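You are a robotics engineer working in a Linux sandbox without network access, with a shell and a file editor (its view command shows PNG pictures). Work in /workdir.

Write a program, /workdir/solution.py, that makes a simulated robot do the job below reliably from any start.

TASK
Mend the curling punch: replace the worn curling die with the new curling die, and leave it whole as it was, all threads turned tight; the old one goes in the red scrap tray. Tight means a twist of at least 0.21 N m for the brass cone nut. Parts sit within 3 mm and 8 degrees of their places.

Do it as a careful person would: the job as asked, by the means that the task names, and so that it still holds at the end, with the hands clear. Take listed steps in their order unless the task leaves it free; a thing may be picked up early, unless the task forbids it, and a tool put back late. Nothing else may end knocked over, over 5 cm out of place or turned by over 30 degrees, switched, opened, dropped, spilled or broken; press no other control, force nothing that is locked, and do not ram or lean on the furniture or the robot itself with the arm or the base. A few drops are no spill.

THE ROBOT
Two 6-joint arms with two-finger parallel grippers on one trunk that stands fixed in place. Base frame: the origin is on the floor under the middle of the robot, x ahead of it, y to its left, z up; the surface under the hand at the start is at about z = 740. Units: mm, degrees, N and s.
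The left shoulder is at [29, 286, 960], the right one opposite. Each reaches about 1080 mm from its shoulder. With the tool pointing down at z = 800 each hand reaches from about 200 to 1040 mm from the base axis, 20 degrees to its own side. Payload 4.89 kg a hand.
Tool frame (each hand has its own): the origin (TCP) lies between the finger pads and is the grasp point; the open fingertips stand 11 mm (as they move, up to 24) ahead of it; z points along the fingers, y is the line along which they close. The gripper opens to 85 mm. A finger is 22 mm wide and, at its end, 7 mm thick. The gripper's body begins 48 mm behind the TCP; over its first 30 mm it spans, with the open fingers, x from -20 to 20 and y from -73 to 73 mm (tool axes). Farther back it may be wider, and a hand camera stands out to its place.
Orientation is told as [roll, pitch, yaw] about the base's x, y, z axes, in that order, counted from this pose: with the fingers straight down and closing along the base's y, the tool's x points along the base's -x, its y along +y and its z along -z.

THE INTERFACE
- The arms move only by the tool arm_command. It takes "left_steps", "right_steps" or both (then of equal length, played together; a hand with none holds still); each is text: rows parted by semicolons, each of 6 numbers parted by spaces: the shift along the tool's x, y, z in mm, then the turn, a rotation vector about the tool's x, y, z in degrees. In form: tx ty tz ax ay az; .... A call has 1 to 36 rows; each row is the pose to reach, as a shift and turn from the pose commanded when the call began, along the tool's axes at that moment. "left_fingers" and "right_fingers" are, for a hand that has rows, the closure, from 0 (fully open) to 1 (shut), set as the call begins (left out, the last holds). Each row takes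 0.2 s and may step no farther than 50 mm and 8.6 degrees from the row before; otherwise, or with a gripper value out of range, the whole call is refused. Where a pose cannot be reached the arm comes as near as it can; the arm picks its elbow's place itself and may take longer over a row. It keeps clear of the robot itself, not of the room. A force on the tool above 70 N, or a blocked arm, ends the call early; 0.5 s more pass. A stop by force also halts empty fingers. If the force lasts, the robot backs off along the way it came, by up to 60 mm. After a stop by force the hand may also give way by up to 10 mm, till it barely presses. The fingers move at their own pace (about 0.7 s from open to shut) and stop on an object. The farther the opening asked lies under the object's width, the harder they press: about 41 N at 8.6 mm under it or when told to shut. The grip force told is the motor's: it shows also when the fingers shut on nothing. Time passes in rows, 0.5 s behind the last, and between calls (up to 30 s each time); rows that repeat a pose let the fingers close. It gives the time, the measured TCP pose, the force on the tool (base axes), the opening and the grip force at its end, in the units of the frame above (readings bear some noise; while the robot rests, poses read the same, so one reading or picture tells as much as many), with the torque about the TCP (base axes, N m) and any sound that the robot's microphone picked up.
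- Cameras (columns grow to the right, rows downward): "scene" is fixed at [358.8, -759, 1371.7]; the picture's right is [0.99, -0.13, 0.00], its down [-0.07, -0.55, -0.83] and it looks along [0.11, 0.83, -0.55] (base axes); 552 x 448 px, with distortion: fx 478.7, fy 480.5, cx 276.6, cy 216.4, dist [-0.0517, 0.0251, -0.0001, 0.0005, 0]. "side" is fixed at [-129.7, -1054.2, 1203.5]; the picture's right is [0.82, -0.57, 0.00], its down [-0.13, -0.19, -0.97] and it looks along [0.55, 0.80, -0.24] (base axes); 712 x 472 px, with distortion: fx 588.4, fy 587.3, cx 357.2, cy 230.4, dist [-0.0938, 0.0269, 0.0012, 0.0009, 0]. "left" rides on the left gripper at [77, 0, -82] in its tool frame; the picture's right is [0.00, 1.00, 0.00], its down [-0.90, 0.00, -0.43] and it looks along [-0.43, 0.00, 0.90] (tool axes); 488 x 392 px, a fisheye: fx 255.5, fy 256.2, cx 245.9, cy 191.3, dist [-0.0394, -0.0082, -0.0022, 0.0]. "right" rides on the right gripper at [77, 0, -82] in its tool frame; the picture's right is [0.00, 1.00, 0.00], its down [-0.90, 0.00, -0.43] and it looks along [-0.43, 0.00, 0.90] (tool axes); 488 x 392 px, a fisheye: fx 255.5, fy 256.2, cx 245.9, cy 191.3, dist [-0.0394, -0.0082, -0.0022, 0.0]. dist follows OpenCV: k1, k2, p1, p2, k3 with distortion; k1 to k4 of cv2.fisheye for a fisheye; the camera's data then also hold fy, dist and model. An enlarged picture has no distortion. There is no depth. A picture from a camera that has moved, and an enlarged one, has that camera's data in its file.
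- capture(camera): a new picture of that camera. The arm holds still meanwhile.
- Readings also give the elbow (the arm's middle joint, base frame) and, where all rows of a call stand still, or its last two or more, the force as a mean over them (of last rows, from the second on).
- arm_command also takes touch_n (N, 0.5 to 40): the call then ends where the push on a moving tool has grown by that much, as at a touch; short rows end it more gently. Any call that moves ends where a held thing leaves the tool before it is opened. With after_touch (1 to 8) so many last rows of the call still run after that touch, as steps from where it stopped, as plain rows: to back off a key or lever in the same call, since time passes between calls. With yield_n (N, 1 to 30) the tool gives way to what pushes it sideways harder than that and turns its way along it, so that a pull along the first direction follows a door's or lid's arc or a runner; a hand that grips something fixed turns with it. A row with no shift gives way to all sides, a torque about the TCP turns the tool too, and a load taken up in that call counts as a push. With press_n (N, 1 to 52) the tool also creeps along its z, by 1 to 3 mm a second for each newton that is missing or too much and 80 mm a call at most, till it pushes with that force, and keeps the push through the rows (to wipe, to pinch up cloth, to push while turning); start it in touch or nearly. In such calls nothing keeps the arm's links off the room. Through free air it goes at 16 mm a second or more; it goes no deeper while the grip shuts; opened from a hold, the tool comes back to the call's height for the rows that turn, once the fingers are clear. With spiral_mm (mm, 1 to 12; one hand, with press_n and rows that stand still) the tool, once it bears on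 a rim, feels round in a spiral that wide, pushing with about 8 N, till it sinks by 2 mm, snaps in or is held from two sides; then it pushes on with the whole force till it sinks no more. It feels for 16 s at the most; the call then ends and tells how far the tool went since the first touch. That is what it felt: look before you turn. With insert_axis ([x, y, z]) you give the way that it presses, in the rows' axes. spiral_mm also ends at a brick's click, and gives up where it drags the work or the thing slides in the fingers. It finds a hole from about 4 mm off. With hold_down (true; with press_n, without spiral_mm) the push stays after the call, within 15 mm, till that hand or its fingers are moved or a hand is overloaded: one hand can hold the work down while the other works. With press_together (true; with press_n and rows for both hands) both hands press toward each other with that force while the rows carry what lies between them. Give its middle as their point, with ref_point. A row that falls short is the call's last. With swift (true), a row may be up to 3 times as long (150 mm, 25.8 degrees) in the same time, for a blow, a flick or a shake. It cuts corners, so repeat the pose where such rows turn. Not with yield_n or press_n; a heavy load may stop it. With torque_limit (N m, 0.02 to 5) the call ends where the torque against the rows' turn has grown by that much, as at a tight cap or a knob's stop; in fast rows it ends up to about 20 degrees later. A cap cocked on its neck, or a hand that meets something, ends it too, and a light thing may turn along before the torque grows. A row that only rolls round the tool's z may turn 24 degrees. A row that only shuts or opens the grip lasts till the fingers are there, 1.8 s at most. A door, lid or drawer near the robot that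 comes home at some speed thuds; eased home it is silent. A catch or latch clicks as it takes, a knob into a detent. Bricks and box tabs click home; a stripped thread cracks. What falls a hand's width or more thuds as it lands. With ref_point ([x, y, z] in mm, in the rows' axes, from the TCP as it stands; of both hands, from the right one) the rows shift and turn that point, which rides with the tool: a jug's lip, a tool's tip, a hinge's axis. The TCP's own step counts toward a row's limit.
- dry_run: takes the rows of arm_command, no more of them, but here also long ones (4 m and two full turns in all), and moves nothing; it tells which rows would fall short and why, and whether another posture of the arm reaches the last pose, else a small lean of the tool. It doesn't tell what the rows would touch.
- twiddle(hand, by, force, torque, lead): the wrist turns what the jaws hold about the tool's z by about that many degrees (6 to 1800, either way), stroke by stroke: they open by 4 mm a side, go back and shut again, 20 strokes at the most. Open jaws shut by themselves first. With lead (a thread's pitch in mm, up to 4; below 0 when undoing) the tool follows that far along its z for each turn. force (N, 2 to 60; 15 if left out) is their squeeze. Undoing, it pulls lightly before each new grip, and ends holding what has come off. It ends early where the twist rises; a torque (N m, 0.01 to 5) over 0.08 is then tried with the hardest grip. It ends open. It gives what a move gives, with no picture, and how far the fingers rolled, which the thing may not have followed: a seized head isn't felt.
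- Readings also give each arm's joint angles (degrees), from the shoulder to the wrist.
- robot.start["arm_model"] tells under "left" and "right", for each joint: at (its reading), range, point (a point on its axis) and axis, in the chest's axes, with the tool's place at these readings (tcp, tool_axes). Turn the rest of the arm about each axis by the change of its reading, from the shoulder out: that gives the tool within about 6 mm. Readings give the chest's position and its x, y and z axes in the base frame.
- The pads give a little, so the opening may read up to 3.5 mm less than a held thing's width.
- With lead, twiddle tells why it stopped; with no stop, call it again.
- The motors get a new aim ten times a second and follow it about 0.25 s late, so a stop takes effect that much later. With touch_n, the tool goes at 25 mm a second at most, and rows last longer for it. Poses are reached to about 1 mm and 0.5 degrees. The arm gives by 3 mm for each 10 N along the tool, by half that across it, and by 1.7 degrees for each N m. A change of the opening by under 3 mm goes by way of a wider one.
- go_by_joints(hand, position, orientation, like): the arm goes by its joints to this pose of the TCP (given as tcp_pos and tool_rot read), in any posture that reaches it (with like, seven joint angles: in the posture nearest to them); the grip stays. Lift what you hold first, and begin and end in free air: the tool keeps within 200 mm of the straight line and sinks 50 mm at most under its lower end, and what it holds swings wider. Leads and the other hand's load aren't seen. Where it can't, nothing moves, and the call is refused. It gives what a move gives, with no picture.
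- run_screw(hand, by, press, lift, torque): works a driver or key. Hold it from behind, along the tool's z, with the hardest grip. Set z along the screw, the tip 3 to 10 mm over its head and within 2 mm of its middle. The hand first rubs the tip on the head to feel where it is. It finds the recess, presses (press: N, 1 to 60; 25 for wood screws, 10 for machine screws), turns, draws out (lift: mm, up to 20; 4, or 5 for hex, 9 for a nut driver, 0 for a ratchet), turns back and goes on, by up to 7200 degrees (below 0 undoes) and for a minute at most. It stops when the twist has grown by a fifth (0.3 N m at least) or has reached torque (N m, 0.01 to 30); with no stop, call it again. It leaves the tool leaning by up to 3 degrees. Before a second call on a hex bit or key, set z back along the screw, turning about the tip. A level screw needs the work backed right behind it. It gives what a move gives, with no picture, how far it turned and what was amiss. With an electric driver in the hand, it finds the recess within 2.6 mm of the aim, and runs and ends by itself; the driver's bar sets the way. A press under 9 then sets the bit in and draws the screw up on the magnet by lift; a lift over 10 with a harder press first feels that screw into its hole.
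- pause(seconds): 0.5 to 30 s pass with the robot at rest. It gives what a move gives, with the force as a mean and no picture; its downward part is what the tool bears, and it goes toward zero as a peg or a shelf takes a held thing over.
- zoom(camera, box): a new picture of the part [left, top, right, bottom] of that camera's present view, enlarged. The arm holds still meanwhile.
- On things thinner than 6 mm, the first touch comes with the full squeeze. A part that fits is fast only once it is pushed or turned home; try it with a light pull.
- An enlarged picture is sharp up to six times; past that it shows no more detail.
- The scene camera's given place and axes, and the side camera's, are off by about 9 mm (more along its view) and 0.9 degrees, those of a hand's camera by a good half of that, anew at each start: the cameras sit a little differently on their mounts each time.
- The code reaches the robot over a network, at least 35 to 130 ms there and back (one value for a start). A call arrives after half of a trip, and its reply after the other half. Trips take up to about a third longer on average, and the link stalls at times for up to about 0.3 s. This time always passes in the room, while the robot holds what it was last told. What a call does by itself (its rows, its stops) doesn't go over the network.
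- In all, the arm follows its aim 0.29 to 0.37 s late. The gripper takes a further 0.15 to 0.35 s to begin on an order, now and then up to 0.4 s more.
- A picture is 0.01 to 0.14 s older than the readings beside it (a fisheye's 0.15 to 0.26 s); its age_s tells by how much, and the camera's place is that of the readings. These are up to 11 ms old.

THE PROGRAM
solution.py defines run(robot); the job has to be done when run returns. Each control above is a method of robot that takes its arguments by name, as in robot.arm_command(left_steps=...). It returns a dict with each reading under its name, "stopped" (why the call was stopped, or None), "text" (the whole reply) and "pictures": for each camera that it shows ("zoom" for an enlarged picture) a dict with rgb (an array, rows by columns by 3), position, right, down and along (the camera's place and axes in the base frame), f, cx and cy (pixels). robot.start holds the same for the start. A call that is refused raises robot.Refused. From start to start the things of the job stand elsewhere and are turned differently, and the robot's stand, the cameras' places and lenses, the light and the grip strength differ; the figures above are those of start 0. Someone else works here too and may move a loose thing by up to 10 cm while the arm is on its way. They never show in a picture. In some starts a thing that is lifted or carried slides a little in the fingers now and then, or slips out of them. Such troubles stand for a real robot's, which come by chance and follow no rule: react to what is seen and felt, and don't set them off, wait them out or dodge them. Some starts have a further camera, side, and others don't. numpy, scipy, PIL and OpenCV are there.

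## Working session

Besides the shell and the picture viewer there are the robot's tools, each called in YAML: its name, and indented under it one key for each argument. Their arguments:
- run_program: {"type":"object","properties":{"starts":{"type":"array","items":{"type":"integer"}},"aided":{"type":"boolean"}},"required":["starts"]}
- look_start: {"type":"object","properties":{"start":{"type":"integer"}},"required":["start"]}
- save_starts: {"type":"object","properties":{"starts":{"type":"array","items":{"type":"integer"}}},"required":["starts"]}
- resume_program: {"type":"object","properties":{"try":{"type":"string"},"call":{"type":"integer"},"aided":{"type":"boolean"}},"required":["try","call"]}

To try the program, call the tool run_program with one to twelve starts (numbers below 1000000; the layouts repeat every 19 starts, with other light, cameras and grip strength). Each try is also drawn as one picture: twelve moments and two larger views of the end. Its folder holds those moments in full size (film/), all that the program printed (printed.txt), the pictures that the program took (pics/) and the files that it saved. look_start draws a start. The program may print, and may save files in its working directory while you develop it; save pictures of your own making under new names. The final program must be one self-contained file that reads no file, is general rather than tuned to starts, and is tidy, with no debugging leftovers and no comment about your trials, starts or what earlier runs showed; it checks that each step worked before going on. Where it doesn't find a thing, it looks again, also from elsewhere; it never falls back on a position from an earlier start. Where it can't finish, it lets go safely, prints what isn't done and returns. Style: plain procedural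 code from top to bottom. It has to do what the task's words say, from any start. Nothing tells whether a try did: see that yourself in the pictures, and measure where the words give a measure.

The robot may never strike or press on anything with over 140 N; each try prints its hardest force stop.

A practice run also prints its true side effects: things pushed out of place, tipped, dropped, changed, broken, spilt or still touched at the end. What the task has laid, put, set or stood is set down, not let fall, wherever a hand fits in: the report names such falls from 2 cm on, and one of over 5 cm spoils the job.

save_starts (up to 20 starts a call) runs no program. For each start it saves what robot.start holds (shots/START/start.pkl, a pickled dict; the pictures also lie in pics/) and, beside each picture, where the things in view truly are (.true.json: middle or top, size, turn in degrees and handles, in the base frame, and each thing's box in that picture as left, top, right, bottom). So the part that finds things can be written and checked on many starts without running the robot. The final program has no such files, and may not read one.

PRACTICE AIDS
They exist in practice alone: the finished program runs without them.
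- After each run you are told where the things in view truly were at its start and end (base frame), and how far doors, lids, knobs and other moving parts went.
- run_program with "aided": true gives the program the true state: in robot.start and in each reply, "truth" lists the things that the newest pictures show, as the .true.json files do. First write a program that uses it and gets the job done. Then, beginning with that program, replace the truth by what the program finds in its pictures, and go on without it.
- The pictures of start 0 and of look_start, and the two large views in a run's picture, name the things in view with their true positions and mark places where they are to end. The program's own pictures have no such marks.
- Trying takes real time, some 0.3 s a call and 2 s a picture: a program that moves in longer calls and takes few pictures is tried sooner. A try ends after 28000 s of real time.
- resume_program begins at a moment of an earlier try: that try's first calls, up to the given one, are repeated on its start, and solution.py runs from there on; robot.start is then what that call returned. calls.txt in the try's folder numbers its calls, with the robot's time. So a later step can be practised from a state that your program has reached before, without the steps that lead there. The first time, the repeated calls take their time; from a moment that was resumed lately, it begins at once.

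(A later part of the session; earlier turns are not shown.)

```bash
cd /workdir && ls && cat mk.sh && wc -l src/* && cat src/a_motion.py
```

```text
__pycache__
ana.py
base.py
lst.py
mk.sh
mont.py
pics
runs
shots
show.py
solution.py
src
start0
t1.py
t10.py
t2.py
t3.py
t4.py
t5.py
t6.py
t7.py
t8.py
t9.py
#!/bin/bash
cd /workdir; if [ "$1" = final ]; then cat src/[a-h]_*.py > solution.py; else cat src/[a-h]_*.py src/dev.py $1 > solution.py; fi; python3 -m py_compile solution.py && wc -l solution.py
  226 src/a_motion.py
  129 src/b_vision.py
  164 src/c_shapes.py
   18 src/collect.py
  464 src/d_work.py
   56 src/dev.py
   27 src/x_tip.py
 1084 total
"""Mend the curling punch: nut, cone and worn die off; new die, cone and nut on.

One hand does the work and its camera does the measuring. Lengths are in mm, angles in degrees.
"""
from types import SimpleNamespace

import cv2
import numpy as np
from scipy import ndimage
from scipy.optimize import least_squares
from scipy.spatial.transform import Rotation

UP = np.array([0.0, 0.0, 1.0])
FINGERS_DOWN = np.diag([-1.0, 1.0, -1.0])
FULL_OPENING = 85.4
S = SimpleNamespace()


class Trouble(Exception):
    """A step cannot be finished."""


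class Lost(Exception):
    """The held part has left the fingers."""


# ---------------------------------------------------------------- moving the hand

def turned(vector):
    return Rotation.from_rotvec(vector, degrees=True).as_matrix()


def turn_between(first, second):
    return Rotation.from_matrix(second @ first.T).as_rotvec(degrees=True)


def wrapped(angle, period=360.0):
    return (angle + period / 2) % period - period / 2


def reading(name):
    return np.array(S.reply[S.hand + "_" + name], float)


def tool_pose():
    axes = Rotation.from_euler("xyz", reading("tool_rot"), degrees=True).as_matrix()
    return reading("tcp_pos"), axes @ FINGERS_DOWN


def take_hand(hand):
    """Make this the hand that all moves refer to."""
    S.hand = hand
    S.aim, S.axes = tool_pose()
    S.yaw, S.doubt = reading("tool_rot")[2], 1.0


def middle_yaw(place):
    """The yaw at which the last joint is about in the middle of its range over this place."""
    base, shoulder = np.array(S.robot.start["arm_model"][S.hand]["point"][:2])[:, :2]
    reach = np.asarray(place)[:2] - base
    sideways = np.arcsin(min(1.0, np.linalg.norm(shoulder - base) / np.linalg.norm(reach)))
    return np.degrees(np.arctan2(reach[1], reach[0]) + (sideways if S.hand == "left" else -sideways))


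def send(rows, opening=None, **options):
    options[S.hand + "_steps"] = "; ".join(" ".join("%.3f" % v for v in row) for row in rows)
    if opening is not None:
        options[S.hand + "_fingers"] = float(np.clip(1 - opening / FULL_OPENING, 0, 1))
    S.reply = S.robot.arm_command(**options)
    return S.reply["stopped"]


def trust_reading(noise):
    """Rows count from the commanded pose, which is not told: refine its estimate in free air."""
    place, axes = tool_pose()
    gain = S.doubt / (S.doubt + noise)
    S.aim = S.aim + gain * (place - S.aim)
    S.axes = turned(gain * turn_between(S.axes, axes)) @ S.axes
    S.doubt = S.doubt * (1 - gain) + 0.002


def aim_at_reading():
    S.aim, S.axes = tool_pose()
    S.yaw += wrapped(reading("tool_rot")[2] - S.yaw)
    S.doubt = 1.0


def check_grip():
    if S.held and reading("grip_width") < 2 * S.held.radius - 12:
        aim_at_reading()
        raise Lost()


def tool_axes(yaw, lean=(0, 0, 0)):
    return turned(lean) @ turned(yaw * UP) @ FINGERS_DOWN


def row_to(place, axes):
    return np.r_[S.axes.T @ (place - S.aim), S.axes.T @ turn_between(S.axes, axes)]


def move(place, yaw=None, lean=(0, 0, 0), opening=None, step=35.0, touch=None, pivot=(0, 0, 0)):
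    """Take a point of the tool straight to a place. With touch, go evenly and tell whether something was met."""
    yaw = S.yaw if yaw is None else yaw
    start, start_axes, start_yaw = S.aim + S.axes @ pivot, S.axes, S.yaw
    shift, spin = np.array(place, float) - start, (yaw - start_yaw) * UP
    rest = turn_between(turned(spin) @ start_axes, tool_axes(yaw, lean))
    count = max(np.linalg.norm(shift) / step, (abs(spin[2]) + np.linalg.norm(rest)) / 8.2, 1.0)
    if touch:
        shares = np.linspace(0, 1, int(np.ceil(count)) + 1)[1:]
    else:
        pace = np.r_[0.5, np.ones(int(np.ceil(max(count - 1.2, 0)))), 0.5, 0.2]
        shares = np.cumsum(pace) / pace.sum()
    per_call = 20 if abs(spin[2]) > 160 else 36
    for first in range(0, len(shares), per_call):
        batch = shares[first:first + per_call]
        turns = [turned(t * rest) @ turned(t * spin) @ start_axes for t in batch]
        poses = [(start + t * shift - axes @ pivot, axes) for t, axes in zip(batch, turns)]
        stopped = send([row_to(*pose) for pose in poses], opening, **({"touch_n": touch} if touch else {}))
        (S.aim, S.axes), S.yaw = poses[-1], start_yaw + spin[2] * batch[-1]
        if stopped and "as was asked" in stopped:
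            line = shift / max(np.linalg.norm(shift), 1e-6)
            S.aim = S.aim + line * (line @ (reading("tcp_pos") - S.aim))
            check_grip()
            return True
        if stopped or np.linalg.norm(reading("tcp_pos") - S.aim) > 12:
            S.reply = S.robot.pause(seconds=1)
            aim_at_reading()
            check_grip()
            raise Trouble("a move was cut short (%s)" % (stopped or "out of reach"))
        check_grip()
    if not touch:
        trust_reading(1.0)
    return False


def within_reach(poses):
    """Whether the arm can go through these poses from where it is."""
    rows = "; ".join(" ".join("%.3f" % v for v in row_to(*pose)) for pose in poses)
    return S.robot.dry_run(**{S.hand + "_steps": rows})


def roll(angle, rise=0.0, pace=20.0, **options):
    """Turn about the fingers' line, anticlockwise as seen from above; tells why it stopped early."""
    count = int(np.ceil(abs(angle) / pace))
    joint = reading("joint angles")[-1]
    shares = np.r_[np.arange(1, count + 1) / count, 1]
    stopped = send([[0, 0, -rise * t, 0, 0, -angle * t] for t in shares], **options)
    if stopped:
        rough = S.yaw + reading("joint angles")[-1] - joint
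        share = (rough + wrapped(reading("tool_rot")[2] - rough) - S.yaw) / angle
        angle, rise = share * angle, share * rise
    S.aim, S.axes, S.yaw = S.aim - rise * S.axes[:, 2], S.axes @ turned(-angle * UP), S.yaw + angle
    return stopped


def set_opening(width):
    send([np.zeros(6)], width)
    return float(reading("grip_width"))


# ---------------------------------------------------------------- cameras

def as_view(picture, own=False):
    """A picture with its camera; own marks the working hand's camera, which is placed by the TCP."""
    view = SimpleNamespace(
        rgb=np.asarray(picture["rgb"]), own=own, position=np.array(picture["position"], float),
        axes=np.array([picture[k] for k in ("right", "down", "along")], float).T,
        focal=np.array([picture["f"], picture.get("fy", picture["f"])]),
        centre=np.array([picture["cx"], picture["cy"]]),
        model=picture.get("model"), dist=picture.get("dist"))
    if own:
        view.tool = tool_pose()
        view.position = hand_camera().position
    return view


def hand_camera():
    """The working hand's wide view as it would be taken now, without a new picture."""
    view = as_view(S.robot.start["pictures"][S.hand])
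    first_axes = Rotation.from_euler("xyz", S.robot.start[S.hand + "_tool_rot"], degrees=True).as_matrix()
    place, axes = tool_pose()
    carry = axes @ (first_axes @ FINGERS_DOWN).T
    view.position = place + carry @ (view.position - S.robot.start[S.hand + "_tcp_pos"])
    view.axes, view.own = carry @ view.axes, True
    return view


def project(view, points, mount=None):
    """The pixels of these points; mount is the shift and turn by which the hand's camera is off."""
    position, axes = view.position, view.axes
    if view.own:
        mount = S.mount if mount is None else mount
        position, axes = position + axes @ mount[:3], axes @ turned(mount[3:])
    local = (np.asarray(points, float) - position) @ axes
    flat = local[..., :2] / np.maximum(local[..., 2:], 1e-3)
    radius = np.maximum(np.linalg.norm(flat, axis=-1, keepdims=True), 1e-9)
    if view.model == "fisheye":
        angle = np.arctan(radius)
        flat = flat / radius * angle * (1 + sum(k * angle ** (2 * i + 2) for i, k in enumerate(view.dist)))
    elif view.model:
        square = np.minimum(radius, 1.0) ** 2
        flat = flat * (1 + view.dist[0] * square + view.dist[1] * square ** 2)
    return flat * view.focal + view.centre


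def settle():
    """Pictures lag behind the readings, so rest before taking one."""
    if S.reply is not S.rested:
        S.reply = S.rested = S.robot.pause(seconds=0.5)


def wide_view():
    settle()
    return as_view(S.robot.capture(camera=S.hand)["pictures"][S.hand], own=True)


def close_view(point, radius):
    """An enlarged picture of what lies within radius of the point."""
    settle()
    camera = hand_camera()
    size = np.array(camera.rgb.shape[1::-1])
    half = np.clip(radius * camera.focal[0] / np.linalg.norm(point - camera.position), 30, 150)
    middle = np.clip(project(camera, point), half, size - half)
    box = [int(v) for v in np.r_[middle - half, middle + half]]
    return as_view(S.robot.zoom(camera=S.hand, box=box)["pictures"]["zoom"], own=True)
```

```bash
cd /workdir && cat src/b_vision.py src/c_shapes.py
```

```text
# ---------------------------------------------------------------- colours and edges

def sample(image, pixels):
    """Image values at these pixels; zero outside the picture."""
    pixels = np.asarray(pixels, np.float32)
    values = cv2.remap(image, pixels.reshape(-1, pixels.shape[-2], 2), None, cv2.INTER_LINEAR)
    return values.reshape(pixels.shape[:-1] + image.shape[2:])


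def grid(centre, half, pitch):
    steps = np.arange(-half, half + pitch / 2, pitch)
    x, y = np.meshgrid(steps, steps, indexing="ij")
    return np.stack([x, y, np.zeros_like(x)], -1) + centre


def band(values, low, high, soft):
    return np.clip(np.minimum(values - low, high - values) / soft + 0.5, 0, 1)


def colours(view):
    """How much each pixel looks like each material, with the bench's green as the reference."""
    if not hasattr(view, "colours"):
        logs = np.log(cv2.GaussianBlur(view.rgb.astype(np.float32), (0, 0), 0.7) + 4)
        red, blue, light = logs[..., 0] - logs[..., 1], logs[..., 2] - logs[..., 1], logs[..., 1]
        bench = (red < -0.1) & (red > -0.4) & (blue < -0.02) & (blue > -0.35) & (light > 3.7)
        if bench.mean() > 0.02:
            red, blue = red - np.median(red[bench]) - 0.2, blue - np.median(blue[bench]) - 0.165
        light = light - (np.median(light[bench]) if bench.mean() > 0.02 else 4.6)
        view.colours = {
            "green": band(red, -0.42, -0.1, 0.04) * band(blue, -0.38, -0.04, 0.04) * band(light, -1.1, 0.6, 0.2),
            "steel": band(red, -0.1, 0.1, 0.05) * band(blue, -0.09, 0.16, 0.05) * band(light, -0.5, 9, 0.3),
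            "cream": band(red, -0.07, 0.2, 0.05) * band(blue, -0.42, -0.1, 0.06) * band(light, -0.35, 9, 0.3),
            "brass": band(red, -0.02, 0.4, 0.05) * band(blue, -3, -0.3, 0.12) * band(light, -0.5, 9, 0.3),
            "brown": band(red, 0.15, 0.62, 0.1) * band(blue, -0.8, -0.12, 0.06) * band(light, -3, -0.05, 0.3),
            "red": band(red, 0.42, 9, 0.1) * band(blue, -0.18, 0.2, 0.06) * band(light + red, -0.7, 9, 0.3)}
    return view.colours


def slopes(view, blur):
    """The colour gradients along the picture's columns and rows."""
    image = cv2.GaussianBlur(np.sqrt(view.rgb.astype(np.float32) + 4), (0, 0), blur)
    return [cv2.Sobel(image, cv2.CV_32F, *way, scale=blur / 8) for way in ((1, 0), (0, 1))]


def pixels_per_mm(view, point):
    return view.focal[0] / np.linalg.norm(point - view.position)


def circle(radius, height, count=40):
    """Edges are rows of a point and the way the edge runs there."""
    angles = np.linspace(0, 2 * np.pi, count, endpoint=False)
    cos, sin, one = np.cos(angles), np.sin(angles), np.ones(count)
    return np.stack([np.c_[radius * cos, radius * sin, height * one], np.c_[-sin, cos, 0 * one]], 1)


def polygon(sides, across, height, angle, cover=0.75, count=7):
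    """The middles of a regular polygon's sides; angle points at a corner."""
    outward = np.radians(angle + (np.arange(sides) + 0.5) * 360 / sides)
    along = np.linspace(-1, 1, count) * cover * across / 2 * np.tan(np.pi / sides)
    return np.array([[[across / 2 * np.cos(a) - t * np.sin(a), across / 2 * np.sin(a) + t * np.cos(a), height],
                      [-np.sin(a), np.cos(a), 0]] for a in outward for t in along])


def placed(edges, centre, axes=np.eye(3)):
    return edges @ axes.T + [centre, np.zeros(3)]


def normals(view, edges):
    way = project(view, edges[:, 0] + edges[:, 1]) - project(view, edges[:, 0] - edges[:, 1])
    return way[:, ::-1] * [1, -1] / np.linalg.norm(way, axis=1, keepdims=True)


def edge_field(view, blur):
    """Each pixel's edge direction as a doubled angle, of length near 1 on a clear edge."""
    fields = view.__dict__.setdefault("fields", {})
    blur = max(round(blur, 1), 0.7)
    if blur not in fields:
        across, down = slopes(view, blur)
        xx, yy, xy = (across ** 2).sum(-1), (down ** 2).sum(-1), (across * down).sum(-1)
        fields[blur] = np.dstack([xx - yy, 2 * xy]) / (xx + yy + 0.04)[..., None]
    return fields[blur]


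def agreement(view, edges, shifts, blur_mm=0.25):
    """How well the picture's edges run along these edges (up to 1), for each shift of them."""
    field = edge_field(view, blur_mm * pixels_per_mm(view, edges[:, 0].mean(0)))
    normal = normals(view, edges)
    wanted = np.c_[normal[:, 0] ** 2 - normal[:, 1] ** 2, 2 * normal[:, 0] * normal[:, 1]]
    seen = sample(field, project(view, edges[:, 0] + np.reshape(shifts, (-1, 1, 3))))
    return (seen * wanted).sum(-1).mean(-1)


def best_shift(view, edges, reach):
    shift = np.zeros(3)
    for half, pitch, blur in ((reach, 0.8, 0.5), (1.0, 0.25, 0.25)):
        shifts = grid(shift, half, pitch).reshape(-1, 3)
        scores = agreement(view, edges, shifts, blur)
        shift = shifts[scores.argmax()]
    return shift, scores.max()


def nearest_edges(view, edges, reach):
    """Where the picture's edges lie beside these: pixels, their normals, and weights per pixel."""
    scale = pixels_per_mm(view, edges[:, 0].mean(0))
    normal, steps = normals(view, edges), np.linspace(-reach, reach, 41) * scale
    pixels = project(view, edges[:, 0])[:, None] + steps[:, None] * normal[:, None]
    across, down = (sample(s, pixels) for s in slopes(view, max(0.8, 0.12 * scale)))
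    strength = np.linalg.norm(across * normal[:, None, :1] + down * normal[:, None, 1:], axis=-1)
    peak = (strength == ndimage.maximum_filter1d(strength, 3, axis=1))
    peak[:, [0, -1]] = False
    strength = strength * peak * np.exp(-0.7 * (steps / steps[-1]) ** 2)
    best = strength.max(1)
    return pixels[np.arange(len(edges)), strength.argmax(1)], normal, best / (best + 0.15) / scale


def fit_edges(view, shape, values, spread, reaches=(0.9, 0.5)):
    """Adjust values, each expected within its spread, till shape(values) lies on the picture's edges."""
    first = values = np.array(values, float)
    for reach in reaches:
        pixels, normal, weight = nearest_edges(view, shape(values), reach)

        def misfit(trial):
            off = ((project(view, shape(trial)[:, 0]) - pixels) * normal).sum(1) * weight / 0.15
            return np.r_[off / np.sqrt(np.sqrt(1 + off ** 2)), (trial - first) / spread]

        values = first + least_squares(lambda change: misfit(first + change), values - first, max_nfev=15).x
    return values


# ---------------------------------------------------------------- the things of the job

STUD_TIP = 128.5
HEX_HOLE = 18.8
TRAY_FLOOR = 4.0


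def make_part(name, colour, radius, height, seat, hold, opening, rings):
    """seat: height of its top over the bench when on the punch; hold: of the TCP over its top."""
    return SimpleNamespace(name=name, colour=colour, radius=radius, height=height, seat=seat, hold=hold,
                           opening=opening, bore=rings[0][0], face=rings[1][0], hexed="die" in name,
                           rings=np.concatenate([circle(*ring) for ring in rings["die" in name:]]))


DIE_RINGS = [(10.9, 0), (22.5, 0), (26.3, 0), (28.9, 0)]
NUT = make_part("brass cone nut", "brass", 15.5, 18, 130, 10, 50, [(5.8, 0), (11.05, 0), (4.4, -1.4), (15.4, -3.5)])
CONE = make_part("pilot cone", "cream", 22, 34, 112, -7, 62, [(7.15, 0), (17.85, 0), (6.3, -0.9), (19.1, -1.2)])
WORN = make_part("worn die", "brown", 29, 16, 78, 8, 76, DIE_RINGS)
NEW = make_part("new die", "steel", 29, 16, 78, 8, 76, DIE_RINGS)


def at_height(place, height):
    return np.array([place[0], place[1], S.table + height])


def apart(first, second):
    return np.linalg.norm(np.asarray(first)[..., :2] - np.asarray(second)[..., :2], axis=-1)


def seen_from_above(view, points):
    """The materials at these points; 'seen' tells which are not hidden by the hand or its load."""
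    pixels, local = project(view, points), (points - view.position) @ view.axes
    seen = sample(np.ones(view.rgb.shape[:2], np.float32), pixels) > 0.99
    seen &= local[..., 1] < (-0.04 if S.held else 0.12) * local[..., 2]
    return dict({name: sample(image, pixels) * seen for name, image in colours(view).items()}, seen=seen)


def mean_over(image, mask):
    return cv2.filter2D(image.astype(np.float32), -1, (mask / mask.sum()).astype(np.float32),
                        borderType=cv2.BORDER_CONSTANT)


def peaks(points, scores, least, spacing):
    """The best few places, best first."""
    found, scores = [], scores.copy()
    while len(found) < 4 and scores.max() > least:
        found.append(points[np.unravel_index(scores.argmax(), scores.shape)])
        scores[apart(points, found[-1]) < spacing] = 0
    return found


def punch_likeness(view, feet):
    """For each place on the bench: does the view show brass over cream over brown over steel there?"""
    facing = np.arctan2(*np.moveaxis((view.position - feet)[..., 1::-1], -1, 0))
    layers = {"brass": [(9, 130), (14, 124)], "cream": [(19.5, 106), (21, 90)],
              "brown": [(27, 78), (29, 71)], "steel": [(33, 8), (20, 25)]}
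    score = 1.0
    for colour, rings in layers.items():
        points = [feet + np.stack([radius * np.cos(facing + turn), radius * np.sin(facing + turn),
                                   0 * facing + height], -1) for radius, height in rings for turn in (-0.8, 0, 0.8)]
        found = np.mean([sample(colours(view)[colour], project(view, p)) for p in points], 0)
        score = score * (found + (0.4 if colour == "steel" else 0.01))
    return score


def punch_guesses(views, around, reach):
    feet = grid(at_height(around, 0), reach, 4)
    scores = [ndimage.gaussian_filter(ndimage.maximum_filter(punch_likeness(view, feet), 5), 2) for view in views]
    return peaks(feet, np.sum(scores, 0), 0.03, 50)


def find_stud(view, guess, reach):
    """The stud's tip, a grey disc in the middle of the brass nut; None if it does not show."""
    points = grid(guess, reach + 11, 0.25)
    logs = np.log(sample(view.rgb.astype(np.float32), project(view, points)) + 4)
    yellow = band(logs[..., 1] - logs[..., 2], 0.2, 9, 0.15) * band(logs[..., 0] - logs[..., 1], -0.05, 0.45, 0.1)
    radii = apart(grid(np.zeros(3), 10, 0.25), np.zeros(3))
    found = peaks(points, mean_over(yellow, (radii > 4) & (radii < 10)) - mean_over(yellow, radii < 2.6), 0.6, 99)
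    if not found:
        return None
    shift, score = best_shift(view, placed(circle(3, 0), found[0]), 0.8)
    fine = fit_edges(view, lambda v: placed(circle(3, 0), found[0] + [*v, 0]), shift[:2], 1.0)
    return found[0] + [*fine, 0] if score > 0.6 else None


def find_tray(view, around):
    """The tray's middle and yaw; None if too little of it shows."""
    points = grid(at_height(around, 11), 330, 2)
    looks, offsets = seen_from_above(view, points), grid(np.zeros(3), 90, 2)
    best = (0.3, None)
    for yaw in range(0, 90, 3):
        size = np.abs(offsets @ turned(yaw * UP)).max(-1)
        scores = (mean_over(looks["red"] - looks["green"], size < 52)
                  - 0.5 * mean_over(looks["red"], (size > 53) & (size < 63)))
        if scores.max() > best[0]:
            best = scores.max(), SimpleNamespace(place=peaks(points, scores, 0, 999)[0], yaw=yaw)
    return best[1]


def part_guesses(view, part, around):
    """Places where the view shows a patch of the part's colour and size on the bench or in the tray."""
    points = grid(at_height(around, part.height), 360, 2)
    looks, radii = seen_from_above(view, points), apart(grid(np.zeros(3), part.radius + 18, 2), np.zeros(3))
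    ring = (radii > part.radius + 6) & (radii < part.radius + 18)
    scores = (mean_over(looks[part.colour], (radii > part.bore) & (radii < part.face))
              * mean_over(looks["green"] + looks["red"] + 0.1, ring)
              * (1 - 0.5 * mean_over(looks[part.colour], radii < part.bore - 2)))
    return peaks(points, scores * (apart(points, S.stud) > 30 + part.radius), 0.12, 30)


def outline(part, spin):
    return np.concatenate([part.rings, polygon(6, HEX_HOLE, 0, spin, count=12)]) if part.hexed else part.rings


def hex_spin(view, top, axes=np.eye(3)):
    return max(range(0, 60, 2), key=lambda spin: agreement(
        view, placed(polygon(6, HEX_HOLE, 0, spin), top, axes), np.zeros(3), 0.4)[0])


def face_colour(view, part, top, axes=np.eye(3)):
    face = placed(circle((part.bore + part.face) / 2, 0), top, axes)[:, 0]
    return sample(colours(view)[part.colour], project(view, face)).mean()


def fit_upright(view, part, guess, reach):
    """The middle of an upright part's top, the turn of its hole, and how well they match the view."""
    top = guess + best_shift(view, placed(part.rings, guess), reach)[0]
    values = fit_edges(view, lambda v: placed(outline(part, v[2]), top + [*v[:2], 0]),
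                       [0, 0, hex_spin(view, top) if part.hexed else 0], [1, 1, 3])
    top, spin = top + [*values[:2], 0], values[2]
    match = agreement(view, placed(outline(part, spin), top), np.zeros(3))[0]
    return SimpleNamespace(top=top, spin=spin, match=match * (face_colour(view, part, top) > 0.3))


def fit_held(view, part, expected):
    """The same for the part in the fingers, in the tool's frame and with its tilt."""
    place, axes = view.tool
    offsets = grid(np.zeros(3), 9.6, 0.8).reshape(-1, 3)[:, [0, 2, 1]] + [0, 0, 3]

    def pose(values):
        return place + axes @ values[:3], axes @ turned([*values[3:5], 0]) @ FINGERS_DOWN

    tries = [(agreement(view, placed(part.rings, *pose([*expected, 0, tilt])), offsets @ axes.T, 0.45), tilt)
             for tilt in range(-21, 22, 3)]
    scores, tilt = max(tries, key=lambda t: t[0].max() - 0.002 * abs(t[1]))
    values = [*(expected + offsets[scores.argmax()]), 0, tilt]
    values = fit_edges(view, lambda v: placed(outline(part, v[5]), *pose(v)),
                       values + [hex_spin(view, *pose(values)) if part.hexed else 0], [1.5, 0.7, 1.5, 0.5, 3, 3])
    match = agreement(view, placed(outline(part, values[5]), *pose(values)), np.zeros(3))[0]
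    return SimpleNamespace(top=values[:3], axes=axes.T @ pose(values)[1], spin=values[5], match=match)


def map_bench(view):
    """Where the bench is bare, and how high the things on it may be (the leaflet leans back)."""
    points = grid(at_height(S.stud, 0), 380, 4)
    looks = seen_from_above(view, points)
    bare = looks["green"] > 0.3
    pale = (looks["steel"] + looks["cream"] > 0.4) & (apart(points, S.stud) > 66)
    heights = np.where(pale, np.minimum(20 + 2.4 * 4 * ndimage.distance_transform_edt(~bare), 270), 24)
    heights[bare | ~looks["seen"]] = 0
    heights[apart(points, S.stud) < 31] = STUD_TIP + 2
    return SimpleNamespace(points=points, heights=heights, room=4 * ndimage.distance_transform_edt(bare))
```

```bash
cd /workdir && cat src/d_work.py
```

```text
# ---------------------------------------------------------------- finding things

LOOKOUT, TRAVEL, HOVER = 390.0, 172.0, 70.0


def travel(place, yaw, height=TRAVEL, opening=None):
    """Go up clear of the spindle, across, and then to this height over the place."""
    level = max(height, TRAVEL)
    if apart(place, S.aim) > 20 and S.aim[2] < S.table + TRAVEL - 3:
        move(at_height(S.aim, level))
    if apart(place, S.aim) > 20 and height < TRAVEL:
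        move(at_height(place, level), yaw, opening=opening)
    move(at_height(place, height), yaw, opening=opening)


def choose_hand(place):
    hand, other, side = ("left", "right", -1) if place[1] > -30 else ("right", "left", 1)
    if hand != S.hand:
        take_hand(other)
        move(at_height(S.aim, LOOKOUT))
        move(at_height([450, 520 * side], LOOKOUT), 0)
        take_hand(hand)
        move(at_height(S.aim, LOOKOUT), opening=FULL_OPENING)


def punch_places():
    """Likely places of the punch: by the first pictures, then by looking along the bench."""
    yield from punch_guesses([as_view(picture) for picture in S.robot.start["pictures"].values()], [600, 0], 500)
    for place in ([480, 0], [480, 300], [480, -300], [750, 150], [750, -150]):
        choose_hand(place)
        travel(place, 0, LOOKOUT)
        yield from punch_guesses([wide_view()], place, 300)[:1]


def measure_stud():
    """Look at the stud from several sides; tells whether it was seen and the views agree."""
    views, pixels, middle = [], [], middle_yaw(S.stud)
    for yaw, lean, offset in ((-middle, 0, [0, 0, 260]), (0, 0, [0, 0, 130]), (0, 20, [0, 0, 50]), (0, -20, [0, 0, 50]),
                              (70, 0, [25, -75, 50]), (0, 0, [85, 0, 50]), (-70, 0, [25, 75, 50]), (0, 0, [0, 0, 35])):
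        move(S.stud, middle + yaw, turned(middle * UP) @ [lean, 0, 0], pivot=offset, step=25)
        view = close_view(S.stud - 15 * UP, 45)
        tip = find_stud(view, S.stud, 18)
        if tip is None and len(views) < 2:
            return False
        if tip is None:
            continue
        views.append(view)
        pixels.append(project(view, tip))

        def misfit(values):
            off = [(project(v, values[6:], values[:6]) - pixel) / pixels_per_mm(v, tip) / 0.1
                   for v, pixel in zip(views, pixels)]
            return np.r_[np.ravel(off), values[:3] / 4, values[3:6] / 0.5, (values[8] - S.table - STUD_TIP) / 4]

        result = least_squares(misfit, np.r_[S.mount, S.stud])
        S.mount, S.stud = result.x[:6], result.x[6:]
    return len(views) >= 7 and np.abs(result.fun[:-7]).max() < 8


def find_punch():
    for guess in punch_places():
        choose_hand(guess)
        S.mount = np.zeros(6)
        travel(guess, 0, LOOKOUT)
        for foot in punch_guesses([wide_view()], guess, 70)[:1]:
            S.stud = at_height(foot, STUD_TIP)
            if measure_stud():
                S.table = S.stud[2] - STUD_TIP
                for part in (NUT, CONE, WORN):
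                    part.top = at_height(S.stud, part.seat)
                return
    raise Trouble("the punch was not found")


def lookouts(around):
    """Wide views of the bench round this place, each from another side."""
    for shift, yaw in (([0, 0], 0), ([110, 60], 0), ([-40, 170], -40), ([-40, -170], 40), ([-80, 0], 0)):
        travel(around[:2] + shift, yaw, LOOKOUT)
        yield wide_view()


def survey():
    view = next(lookouts(S.stud))
    S.bench = map_bench(view)
    S.tray = find_tray(view, S.stud) or S.tray
    return view


def clear_yaw(place, opening, yaws=range(-180, 180, 15), ignore=0.0):
    """Of these yaws, the one that leaves the hand most room at this place, and the room that is missing."""
    half = opening / 2
    hand = np.array([[x * ahead, y * side, z] for ahead in (-1, 0, 1) for side in (-1, 1) for x, y, z in
                     ((11, half + 7, 22), (13, half + 22, -8), (20, 73, -35), (20, 50, -35), (38, 38, -78))]
                    + [[x, y, -62] for x in (55, 80, 100) for y in (-22, 22)])
    distance = apart(S.bench.points, place)
    near = (distance < 140) & (distance > ignore) & (S.bench.heights > 0)
    cells, tops = S.bench.points[near], S.table + S.bench.heights[near]
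    middle, options = middle_yaw(place), []
    for yaw in middle + wrapped(np.array(yaws) - middle):
        points = place + hand @ (turned(yaw * UP) @ FINGERS_DOWN).T
        room = np.where(tops > points[:, 2:] - 6, apart(points[:, None], cells), 20).min(initial=20)
        options.append((12 * (20 - room) + abs(yaw) + 999 * (abs(yaw - middle) > 150), yaw, 20 - room))
    return min(options)[1:]


def part_places(part):
    """Where the part may be: where it was last, and then what wide views show."""
    if part.top is not None:
        yield part.top
    for view in lookouts(S.stud):
        for guess in part_guesses(view, part, S.stud):
            S.bench = map_bench(view)
            yield guess + TRAY_FLOOR * UP * in_tray(guess)


def in_tray(place):
    return S.tray is not None and np.abs((place - S.tray.place) @ turned(S.tray.yaw * UP))[:2].max() < 40


def on_punch(place):
    return apart(place, S.stud) < 10


def look_at(part, guess, reach=16):
    found = fit_upright(close_view(guess, part.radius + reach + 4), part, guess, reach)
    if found.match > 0.45:
        part.top, part.spin = found.top, found.spin
    return found.match > 0.45


# ---------------------------------------------------------------- taking and setting down

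def pick(part):
    """Find the part, grip it and lift it clear of everything."""
    for guess in part_places(part):
        yaw = 0 if on_punch(guess) else clear_yaw(guess + part.hold * UP, part.opening, ignore=part.radius + 12)[0]
        travel(guess, yaw, opening=part.opening)
        if not look_at(part, guess):
            continue
        if on_punch(guess):
            part.top[:2] = S.stud[:2]
        else:
            travel(part.top, yaw, HOVER)
            if not look_at(part, part.top, 8):
                continue
        move([*part.top[:2], S.aim[2]])
        if not move(part.top + part.hold * UP, step=5, touch=6) and grip(part):
            return lift()
        set_opening(part.opening)
        move(at_height(S.aim, TRAVEL), step=10)
    raise Trouble("the %s was not found or could not be gripped" % part.name)


def grip(part):
    if abs(set_opening(0) - 2 * part.radius) < 4:
        S.held = part
    return S.held is not None


def release(opening):
    S.held = None
    set_opening(opening)


def lift():
    if on_punch(S.aim):
        if move(at_height(S.aim, TRAVEL), step=5, touch=20):
            raise Trouble("the %s sticks on the spindle" % S.held.name)
    else:
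        move(at_height(S.aim, TRAVEL), step=20)


def look_in_hand():
    """See how the part sits in the fingers; it may have slid."""
    part = S.held
    settle()
    check_grip()
    place, axes = tool_pose()
    expected = np.array([0.0, 0.0, part.hold])
    S.hold = fit_held(close_view(place + axes @ (expected + 3 * UP), part.radius + 14), part, expected)


def bring(top, yaw, **options):
    """Move the held part, upright, till the middle of its top is at this place."""
    return move(top, yaw, np.degrees(np.cross(tool_axes(yaw) @ S.hold.axes[:, 2], UP)), pivot=S.hold.top, **options)


def held_top():
    place, axes = tool_pose()
    return place + axes @ S.hold.top


def set_down(place, floor, opening):
    """Lower the held part till it stands and let go; False if it met something higher than the floor."""
    part, top = S.held, at_height(place, floor + S.held.height)
    bring(top + 32 * UP, S.yaw, step=25)
    if not (bring(top + 8 * UP, S.yaw, step=4, touch=4) or bring(top - 12 * UP, S.yaw, step=1.5, touch=4)):
        raise Trouble("the %s did not come to stand" % part.name)
    if held_top()[2] > top[2] + 10:
        lift()
        return False
    part.top = top
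    release(opening)
    move([*S.aim[:2], S.table + HOVER], step=12)
    return True


def bare_spots(part):
    """Bare places on the bench with room for the hand, the handiest first."""
    distance = apart(S.bench.points, S.stud)
    scores = np.minimum(S.bench.room, 85) - 0.2 * distance + 60
    scores *= (S.bench.room > 45) & (distance > 110) & (apart(S.bench.points, np.zeros(2)) > 280)
    return peaks(S.bench.points, scores, 0, 60)


def put_on_bench(part):
    for spot in bare_spots(part):
        yaw, cramped = clear_yaw(at_height(spot, part.height + part.hold), part.opening)
        if cramped > 8:
            continue
        travel(spot, yaw)
        points = grid(spot, 44, 4)
        looks = seen_from_above(wide_view(), points)
        if looks["green"][looks["seen"] & (apart(points, spot) < 44)].mean() < 0.85:
            continue
        look_in_hand()
        if set_down(spot, 0, part.opening):
            return look_at(part, part.top, 8)
    raise Trouble("there is no bare place for the %s" % part.name)


def tray_views():
    """Views of the tray's last place from just beside it, and then of the whole bench."""
    if S.tray:
        yaw = tray_yaw()
        travel(S.tray.place + turned(yaw * UP) @ [25, 0, 0], yaw)
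        yield wide_view()
    yield from lookouts(S.stud)


def tray_yaw():
    return clear_yaw(at_height(S.tray.place, 28), 68, S.tray.yaw + np.arange(45, 360, 90), ignore=72)[0]


def put_in_tray(part):
    for attempt in range(6):
        last = S.tray
        S.tray = next(filter(None, (find_tray(view, S.stud) for view in tray_views())), None)
        if S.tray is None:
            break
        if last and apart(last.place, S.tray.place) < 10:
            travel(S.tray.place, tray_yaw())
            look_in_hand()
            if set_down(S.tray.place, TRAY_FLOOR, 68):
                return look_at(part, part.top, 12)
    raise Trouble("the scrap tray was not found")


# ---------------------------------------------------------------- turning a fallen part over

TILTS = (-35, 55)


def fingertip(opening):
    """How far the fingertips stand ahead of the TCP."""
    return np.sqrt(57.15 ** 2 - (opening / 2 - 4.9) ** 2) - 32


def tilt_lean(yaw, tilt):
    """The lean about the fingers' closing line; above zero it lifts the camera's side."""
    return tool_axes(yaw)[:, 1] * tilt


def quarter_turn(part, spot, heights, tilts):
    """Grip the part at one tilt and stand it down at the other; heights: of its middle, before and after."""
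    downs = [np.array([-np.sin(t), 0, np.cos(t)]) for t in np.radians(tilts)]
    middle = fingertip(2 * part.radius) * UP + sum(
        down * max(11 * abs(down[0]) + 2 - height, -8) for down, height in zip(downs, heights))
    first, second = (tilt_lean(S.yaw, tilt) for tilt in tilts)
    move(at_height(spot, heights[0] + 8), lean=first, pivot=middle, step=5)
    move(at_height(spot, heights[0]), lean=first, pivot=middle, step=2, touch=5)
    if not grip(part):
        raise Lost()
    clear = at_height(spot, np.hypot(*heights) + 6)
    move(clear, lean=first, pivot=middle, step=5)
    move(clear, lean=second, pivot=middle)
    move(at_height(spot, heights[1] - 6), lean=second, pivot=middle, step=1.5, touch=4)
    release(2 * part.radius + 10)


# ---------------------------------------------------------------- the spindle

def measure_seat():
    """The turn of the hexagon that carries the die; the worn die's hole gave it roughly."""
    travel(S.stud, 0, opening=FULL_OPENING)
    view = close_view(at_height(S.stud, 70), 24)

    def seat(values):
        return placed(np.concatenate([polygon(6, 18, height, values[0]) for height in (62, 75.5)]),
                      at_height(S.stud[:2] + values[1:], 0))

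    spin = max(S.seat_spin + np.arange(-6, 7), key=lambda s: agreement(view, seat([s, 0, 0]), np.zeros(3), 0.4)[0])
    S.seat_spin = fit_edges(view, seat, [spin, 0, 0], [2, 0.3, 0.3])[0]


def put_on_spindle(part):
    """Lower the held part over the spindle down to its seat; the nut only down to its thread."""
    seat = at_height(S.stud, part.seat + (7 if part is NUT else 0))
    above = at_height(S.stud, STUD_TIP + part.height + 8)
    travel(S.stud, S.yaw)
    for attempt in range(5):
        look_in_hand()
        yaw = wrapped(S.seat_spin - S.hold.spin, 60) if part.hexed else 0
        if attempt == 0:
            move(S.aim, yaw)
            bring(above, yaw, step=5)
        else:
            bring([*S.stud[:2], held_top()[2]], yaw, step=1)
        bring(seat - 4 * UP, yaw, step=2, touch=5)
        if held_top()[2] > seat[2] + 2:
            send([np.zeros(6)] * 2, press_n=10, spiral_mm=3)
            aim_at_reading()
            bring(seat - 4 * UP, yaw, step=2, touch=5)
        if held_top()[2] < seat[2] + 2:
            part.top = seat
            release(part.opening)
            move(at_height(S.aim, TRAVEL), step=10)
            return look_at(part, seat, 4) and apart(part.top, S.stud) < 1.5
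        move(S.aim + 5 * UP, step=2)
    raise Trouble("the %s does not go down the spindle" % part.name)


def grip_nut(yaw):
    """Swing the open hand to this yaw and grip the nut on the stud."""
    set_opening(42)
    if abs(yaw - S.yaw) > 1:
        roll(yaw - S.yaw, pace=24)
    trust_reading(1.0)
    if move(NUT.top + NUT.hold * UP, yaw, step=4, touch=8) or abs(set_opening(0) - 2 * NUT.radius) > 4:
        raise Trouble("the nut could not be gripped on the stud")


def nut_holds():
    """Try the gripped nut with a light pull."""
    start = S.aim
    send([[0, 0, -1], [0, 0, -2], [0, 0, -3], [0, 0, -3], [0, 0, -3], [0, 0, -3]] @ np.eye(3, 6))
    pull = -reading("ft_force")[2]
    send([[0, 0, 1.5, 0, 0, 0], [0, 0, 3, 0, 0, 0]])
    return pull > 3


def unscrew_nut():
    NUT.top = at_height(S.stud, NUT.seat)
    travel(S.stud, 0)
    for stroke in range(14):
        grip_nut(middle_yaw(S.stud) - 150)
        if roll(300, rise=300 / 360):
            raise Trouble("the nut does not turn")
        NUT.top[2] += 300 / 360
        if not nut_holds():
            S.held = NUT
            if not move(at_height(S.aim, TRAVEL), step=2, touch=8):
                return
            S.held = None
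    raise Trouble("the nut does not come off")


def nut_height():
    """How far the nut's top stands over the height it has when it is home."""
    set_opening(NUT.opening)
    move(at_height(S.stud, TRAVEL), step=10)
    view = close_view(at_height(S.stud, NUT.seat + 3), 26)
    rings = placed(NUT.rings, at_height(S.stud, NUT.seat))
    heights = np.arange(-3, 12, 0.25)
    height = heights[agreement(view, rings, heights[:, None] * UP).argmax()]
    NUT.top = at_height(S.stud, NUT.seat + height)
    return height


def screw_nut_home():
    nut_height()
    for stroke in range(14):
        grip_nut(middle_yaw(S.stud) + 150)
        before = S.yaw
        if stroke < 2:
            stopped = roll(-300, press_n=4, torque_limit=0.12)
            S.aim[2] = reading("tcp_pos")[2]
        else:
            stopped = roll(-300, rise=-300 / 360, torque_limit=0.12)
        NUT.top[2] += (S.yaw - before) / 360
        if stopped:
            break
    nut_height()
    for torque in (0.3, 0.3, 0.36):
        grip_nut(middle_yaw(S.stud) + 40)
        roll(-68, pace=2, torque_limit=torque)
    nut_height()


# ---------------------------------------------------------------- the job

def carry(part, put):
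    """Pick the part and put it; pick it again if it is lost on the way or does not end as it should."""
    for attempt in range(6):
        try:
            if S.held is None:
                pick(part)
            if put(part):
                return
        except Lost:
            release(part.opening)
            part.top = None
    raise Trouble("the %s could not be placed" % part.name)


def take_nut_off():
    survey()
    unscrew_nut()
    carry(NUT, put_on_bench)


def take_cone_off():
    survey()
    carry(CONE, put_on_bench)


def scrap_worn_die():
    survey()
    travel(S.stud, 0, opening=WORN.opening)
    look_at(WORN, WORN.top)
    S.seat_spin = WORN.spin
    carry(WORN, put_in_tray)


def fit_new_die():
    measure_seat()
    carry(NEW, put_on_spindle)


def fit_cone():
    survey()
    carry(CONE, put_on_spindle)


def fit_nut():
    survey()
    carry(NUT, put_on_spindle)
    screw_nut_home()


def run(robot):
    S.robot, S.reply, S.rested = robot, robot.start, None
    S.hand, S.held, S.tray, S.table, S.mount = None, None, None, 740.0, np.zeros(6)
    NEW.top = None
    steps = [find_punch, take_nut_off, take_cone_off, scrap_worn_die, fit_new_die, fit_cone, fit_nut, survey]
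    for number, step in enumerate(steps):
        try:
            step()
        except (Trouble, Lost, robot.Refused) as trouble:
            print("Stopped: %s. Not done: %s." % (trouble, ", ".join(s.__name__ for s in steps[number:])))
            return
    print("The punch is mended.")
```

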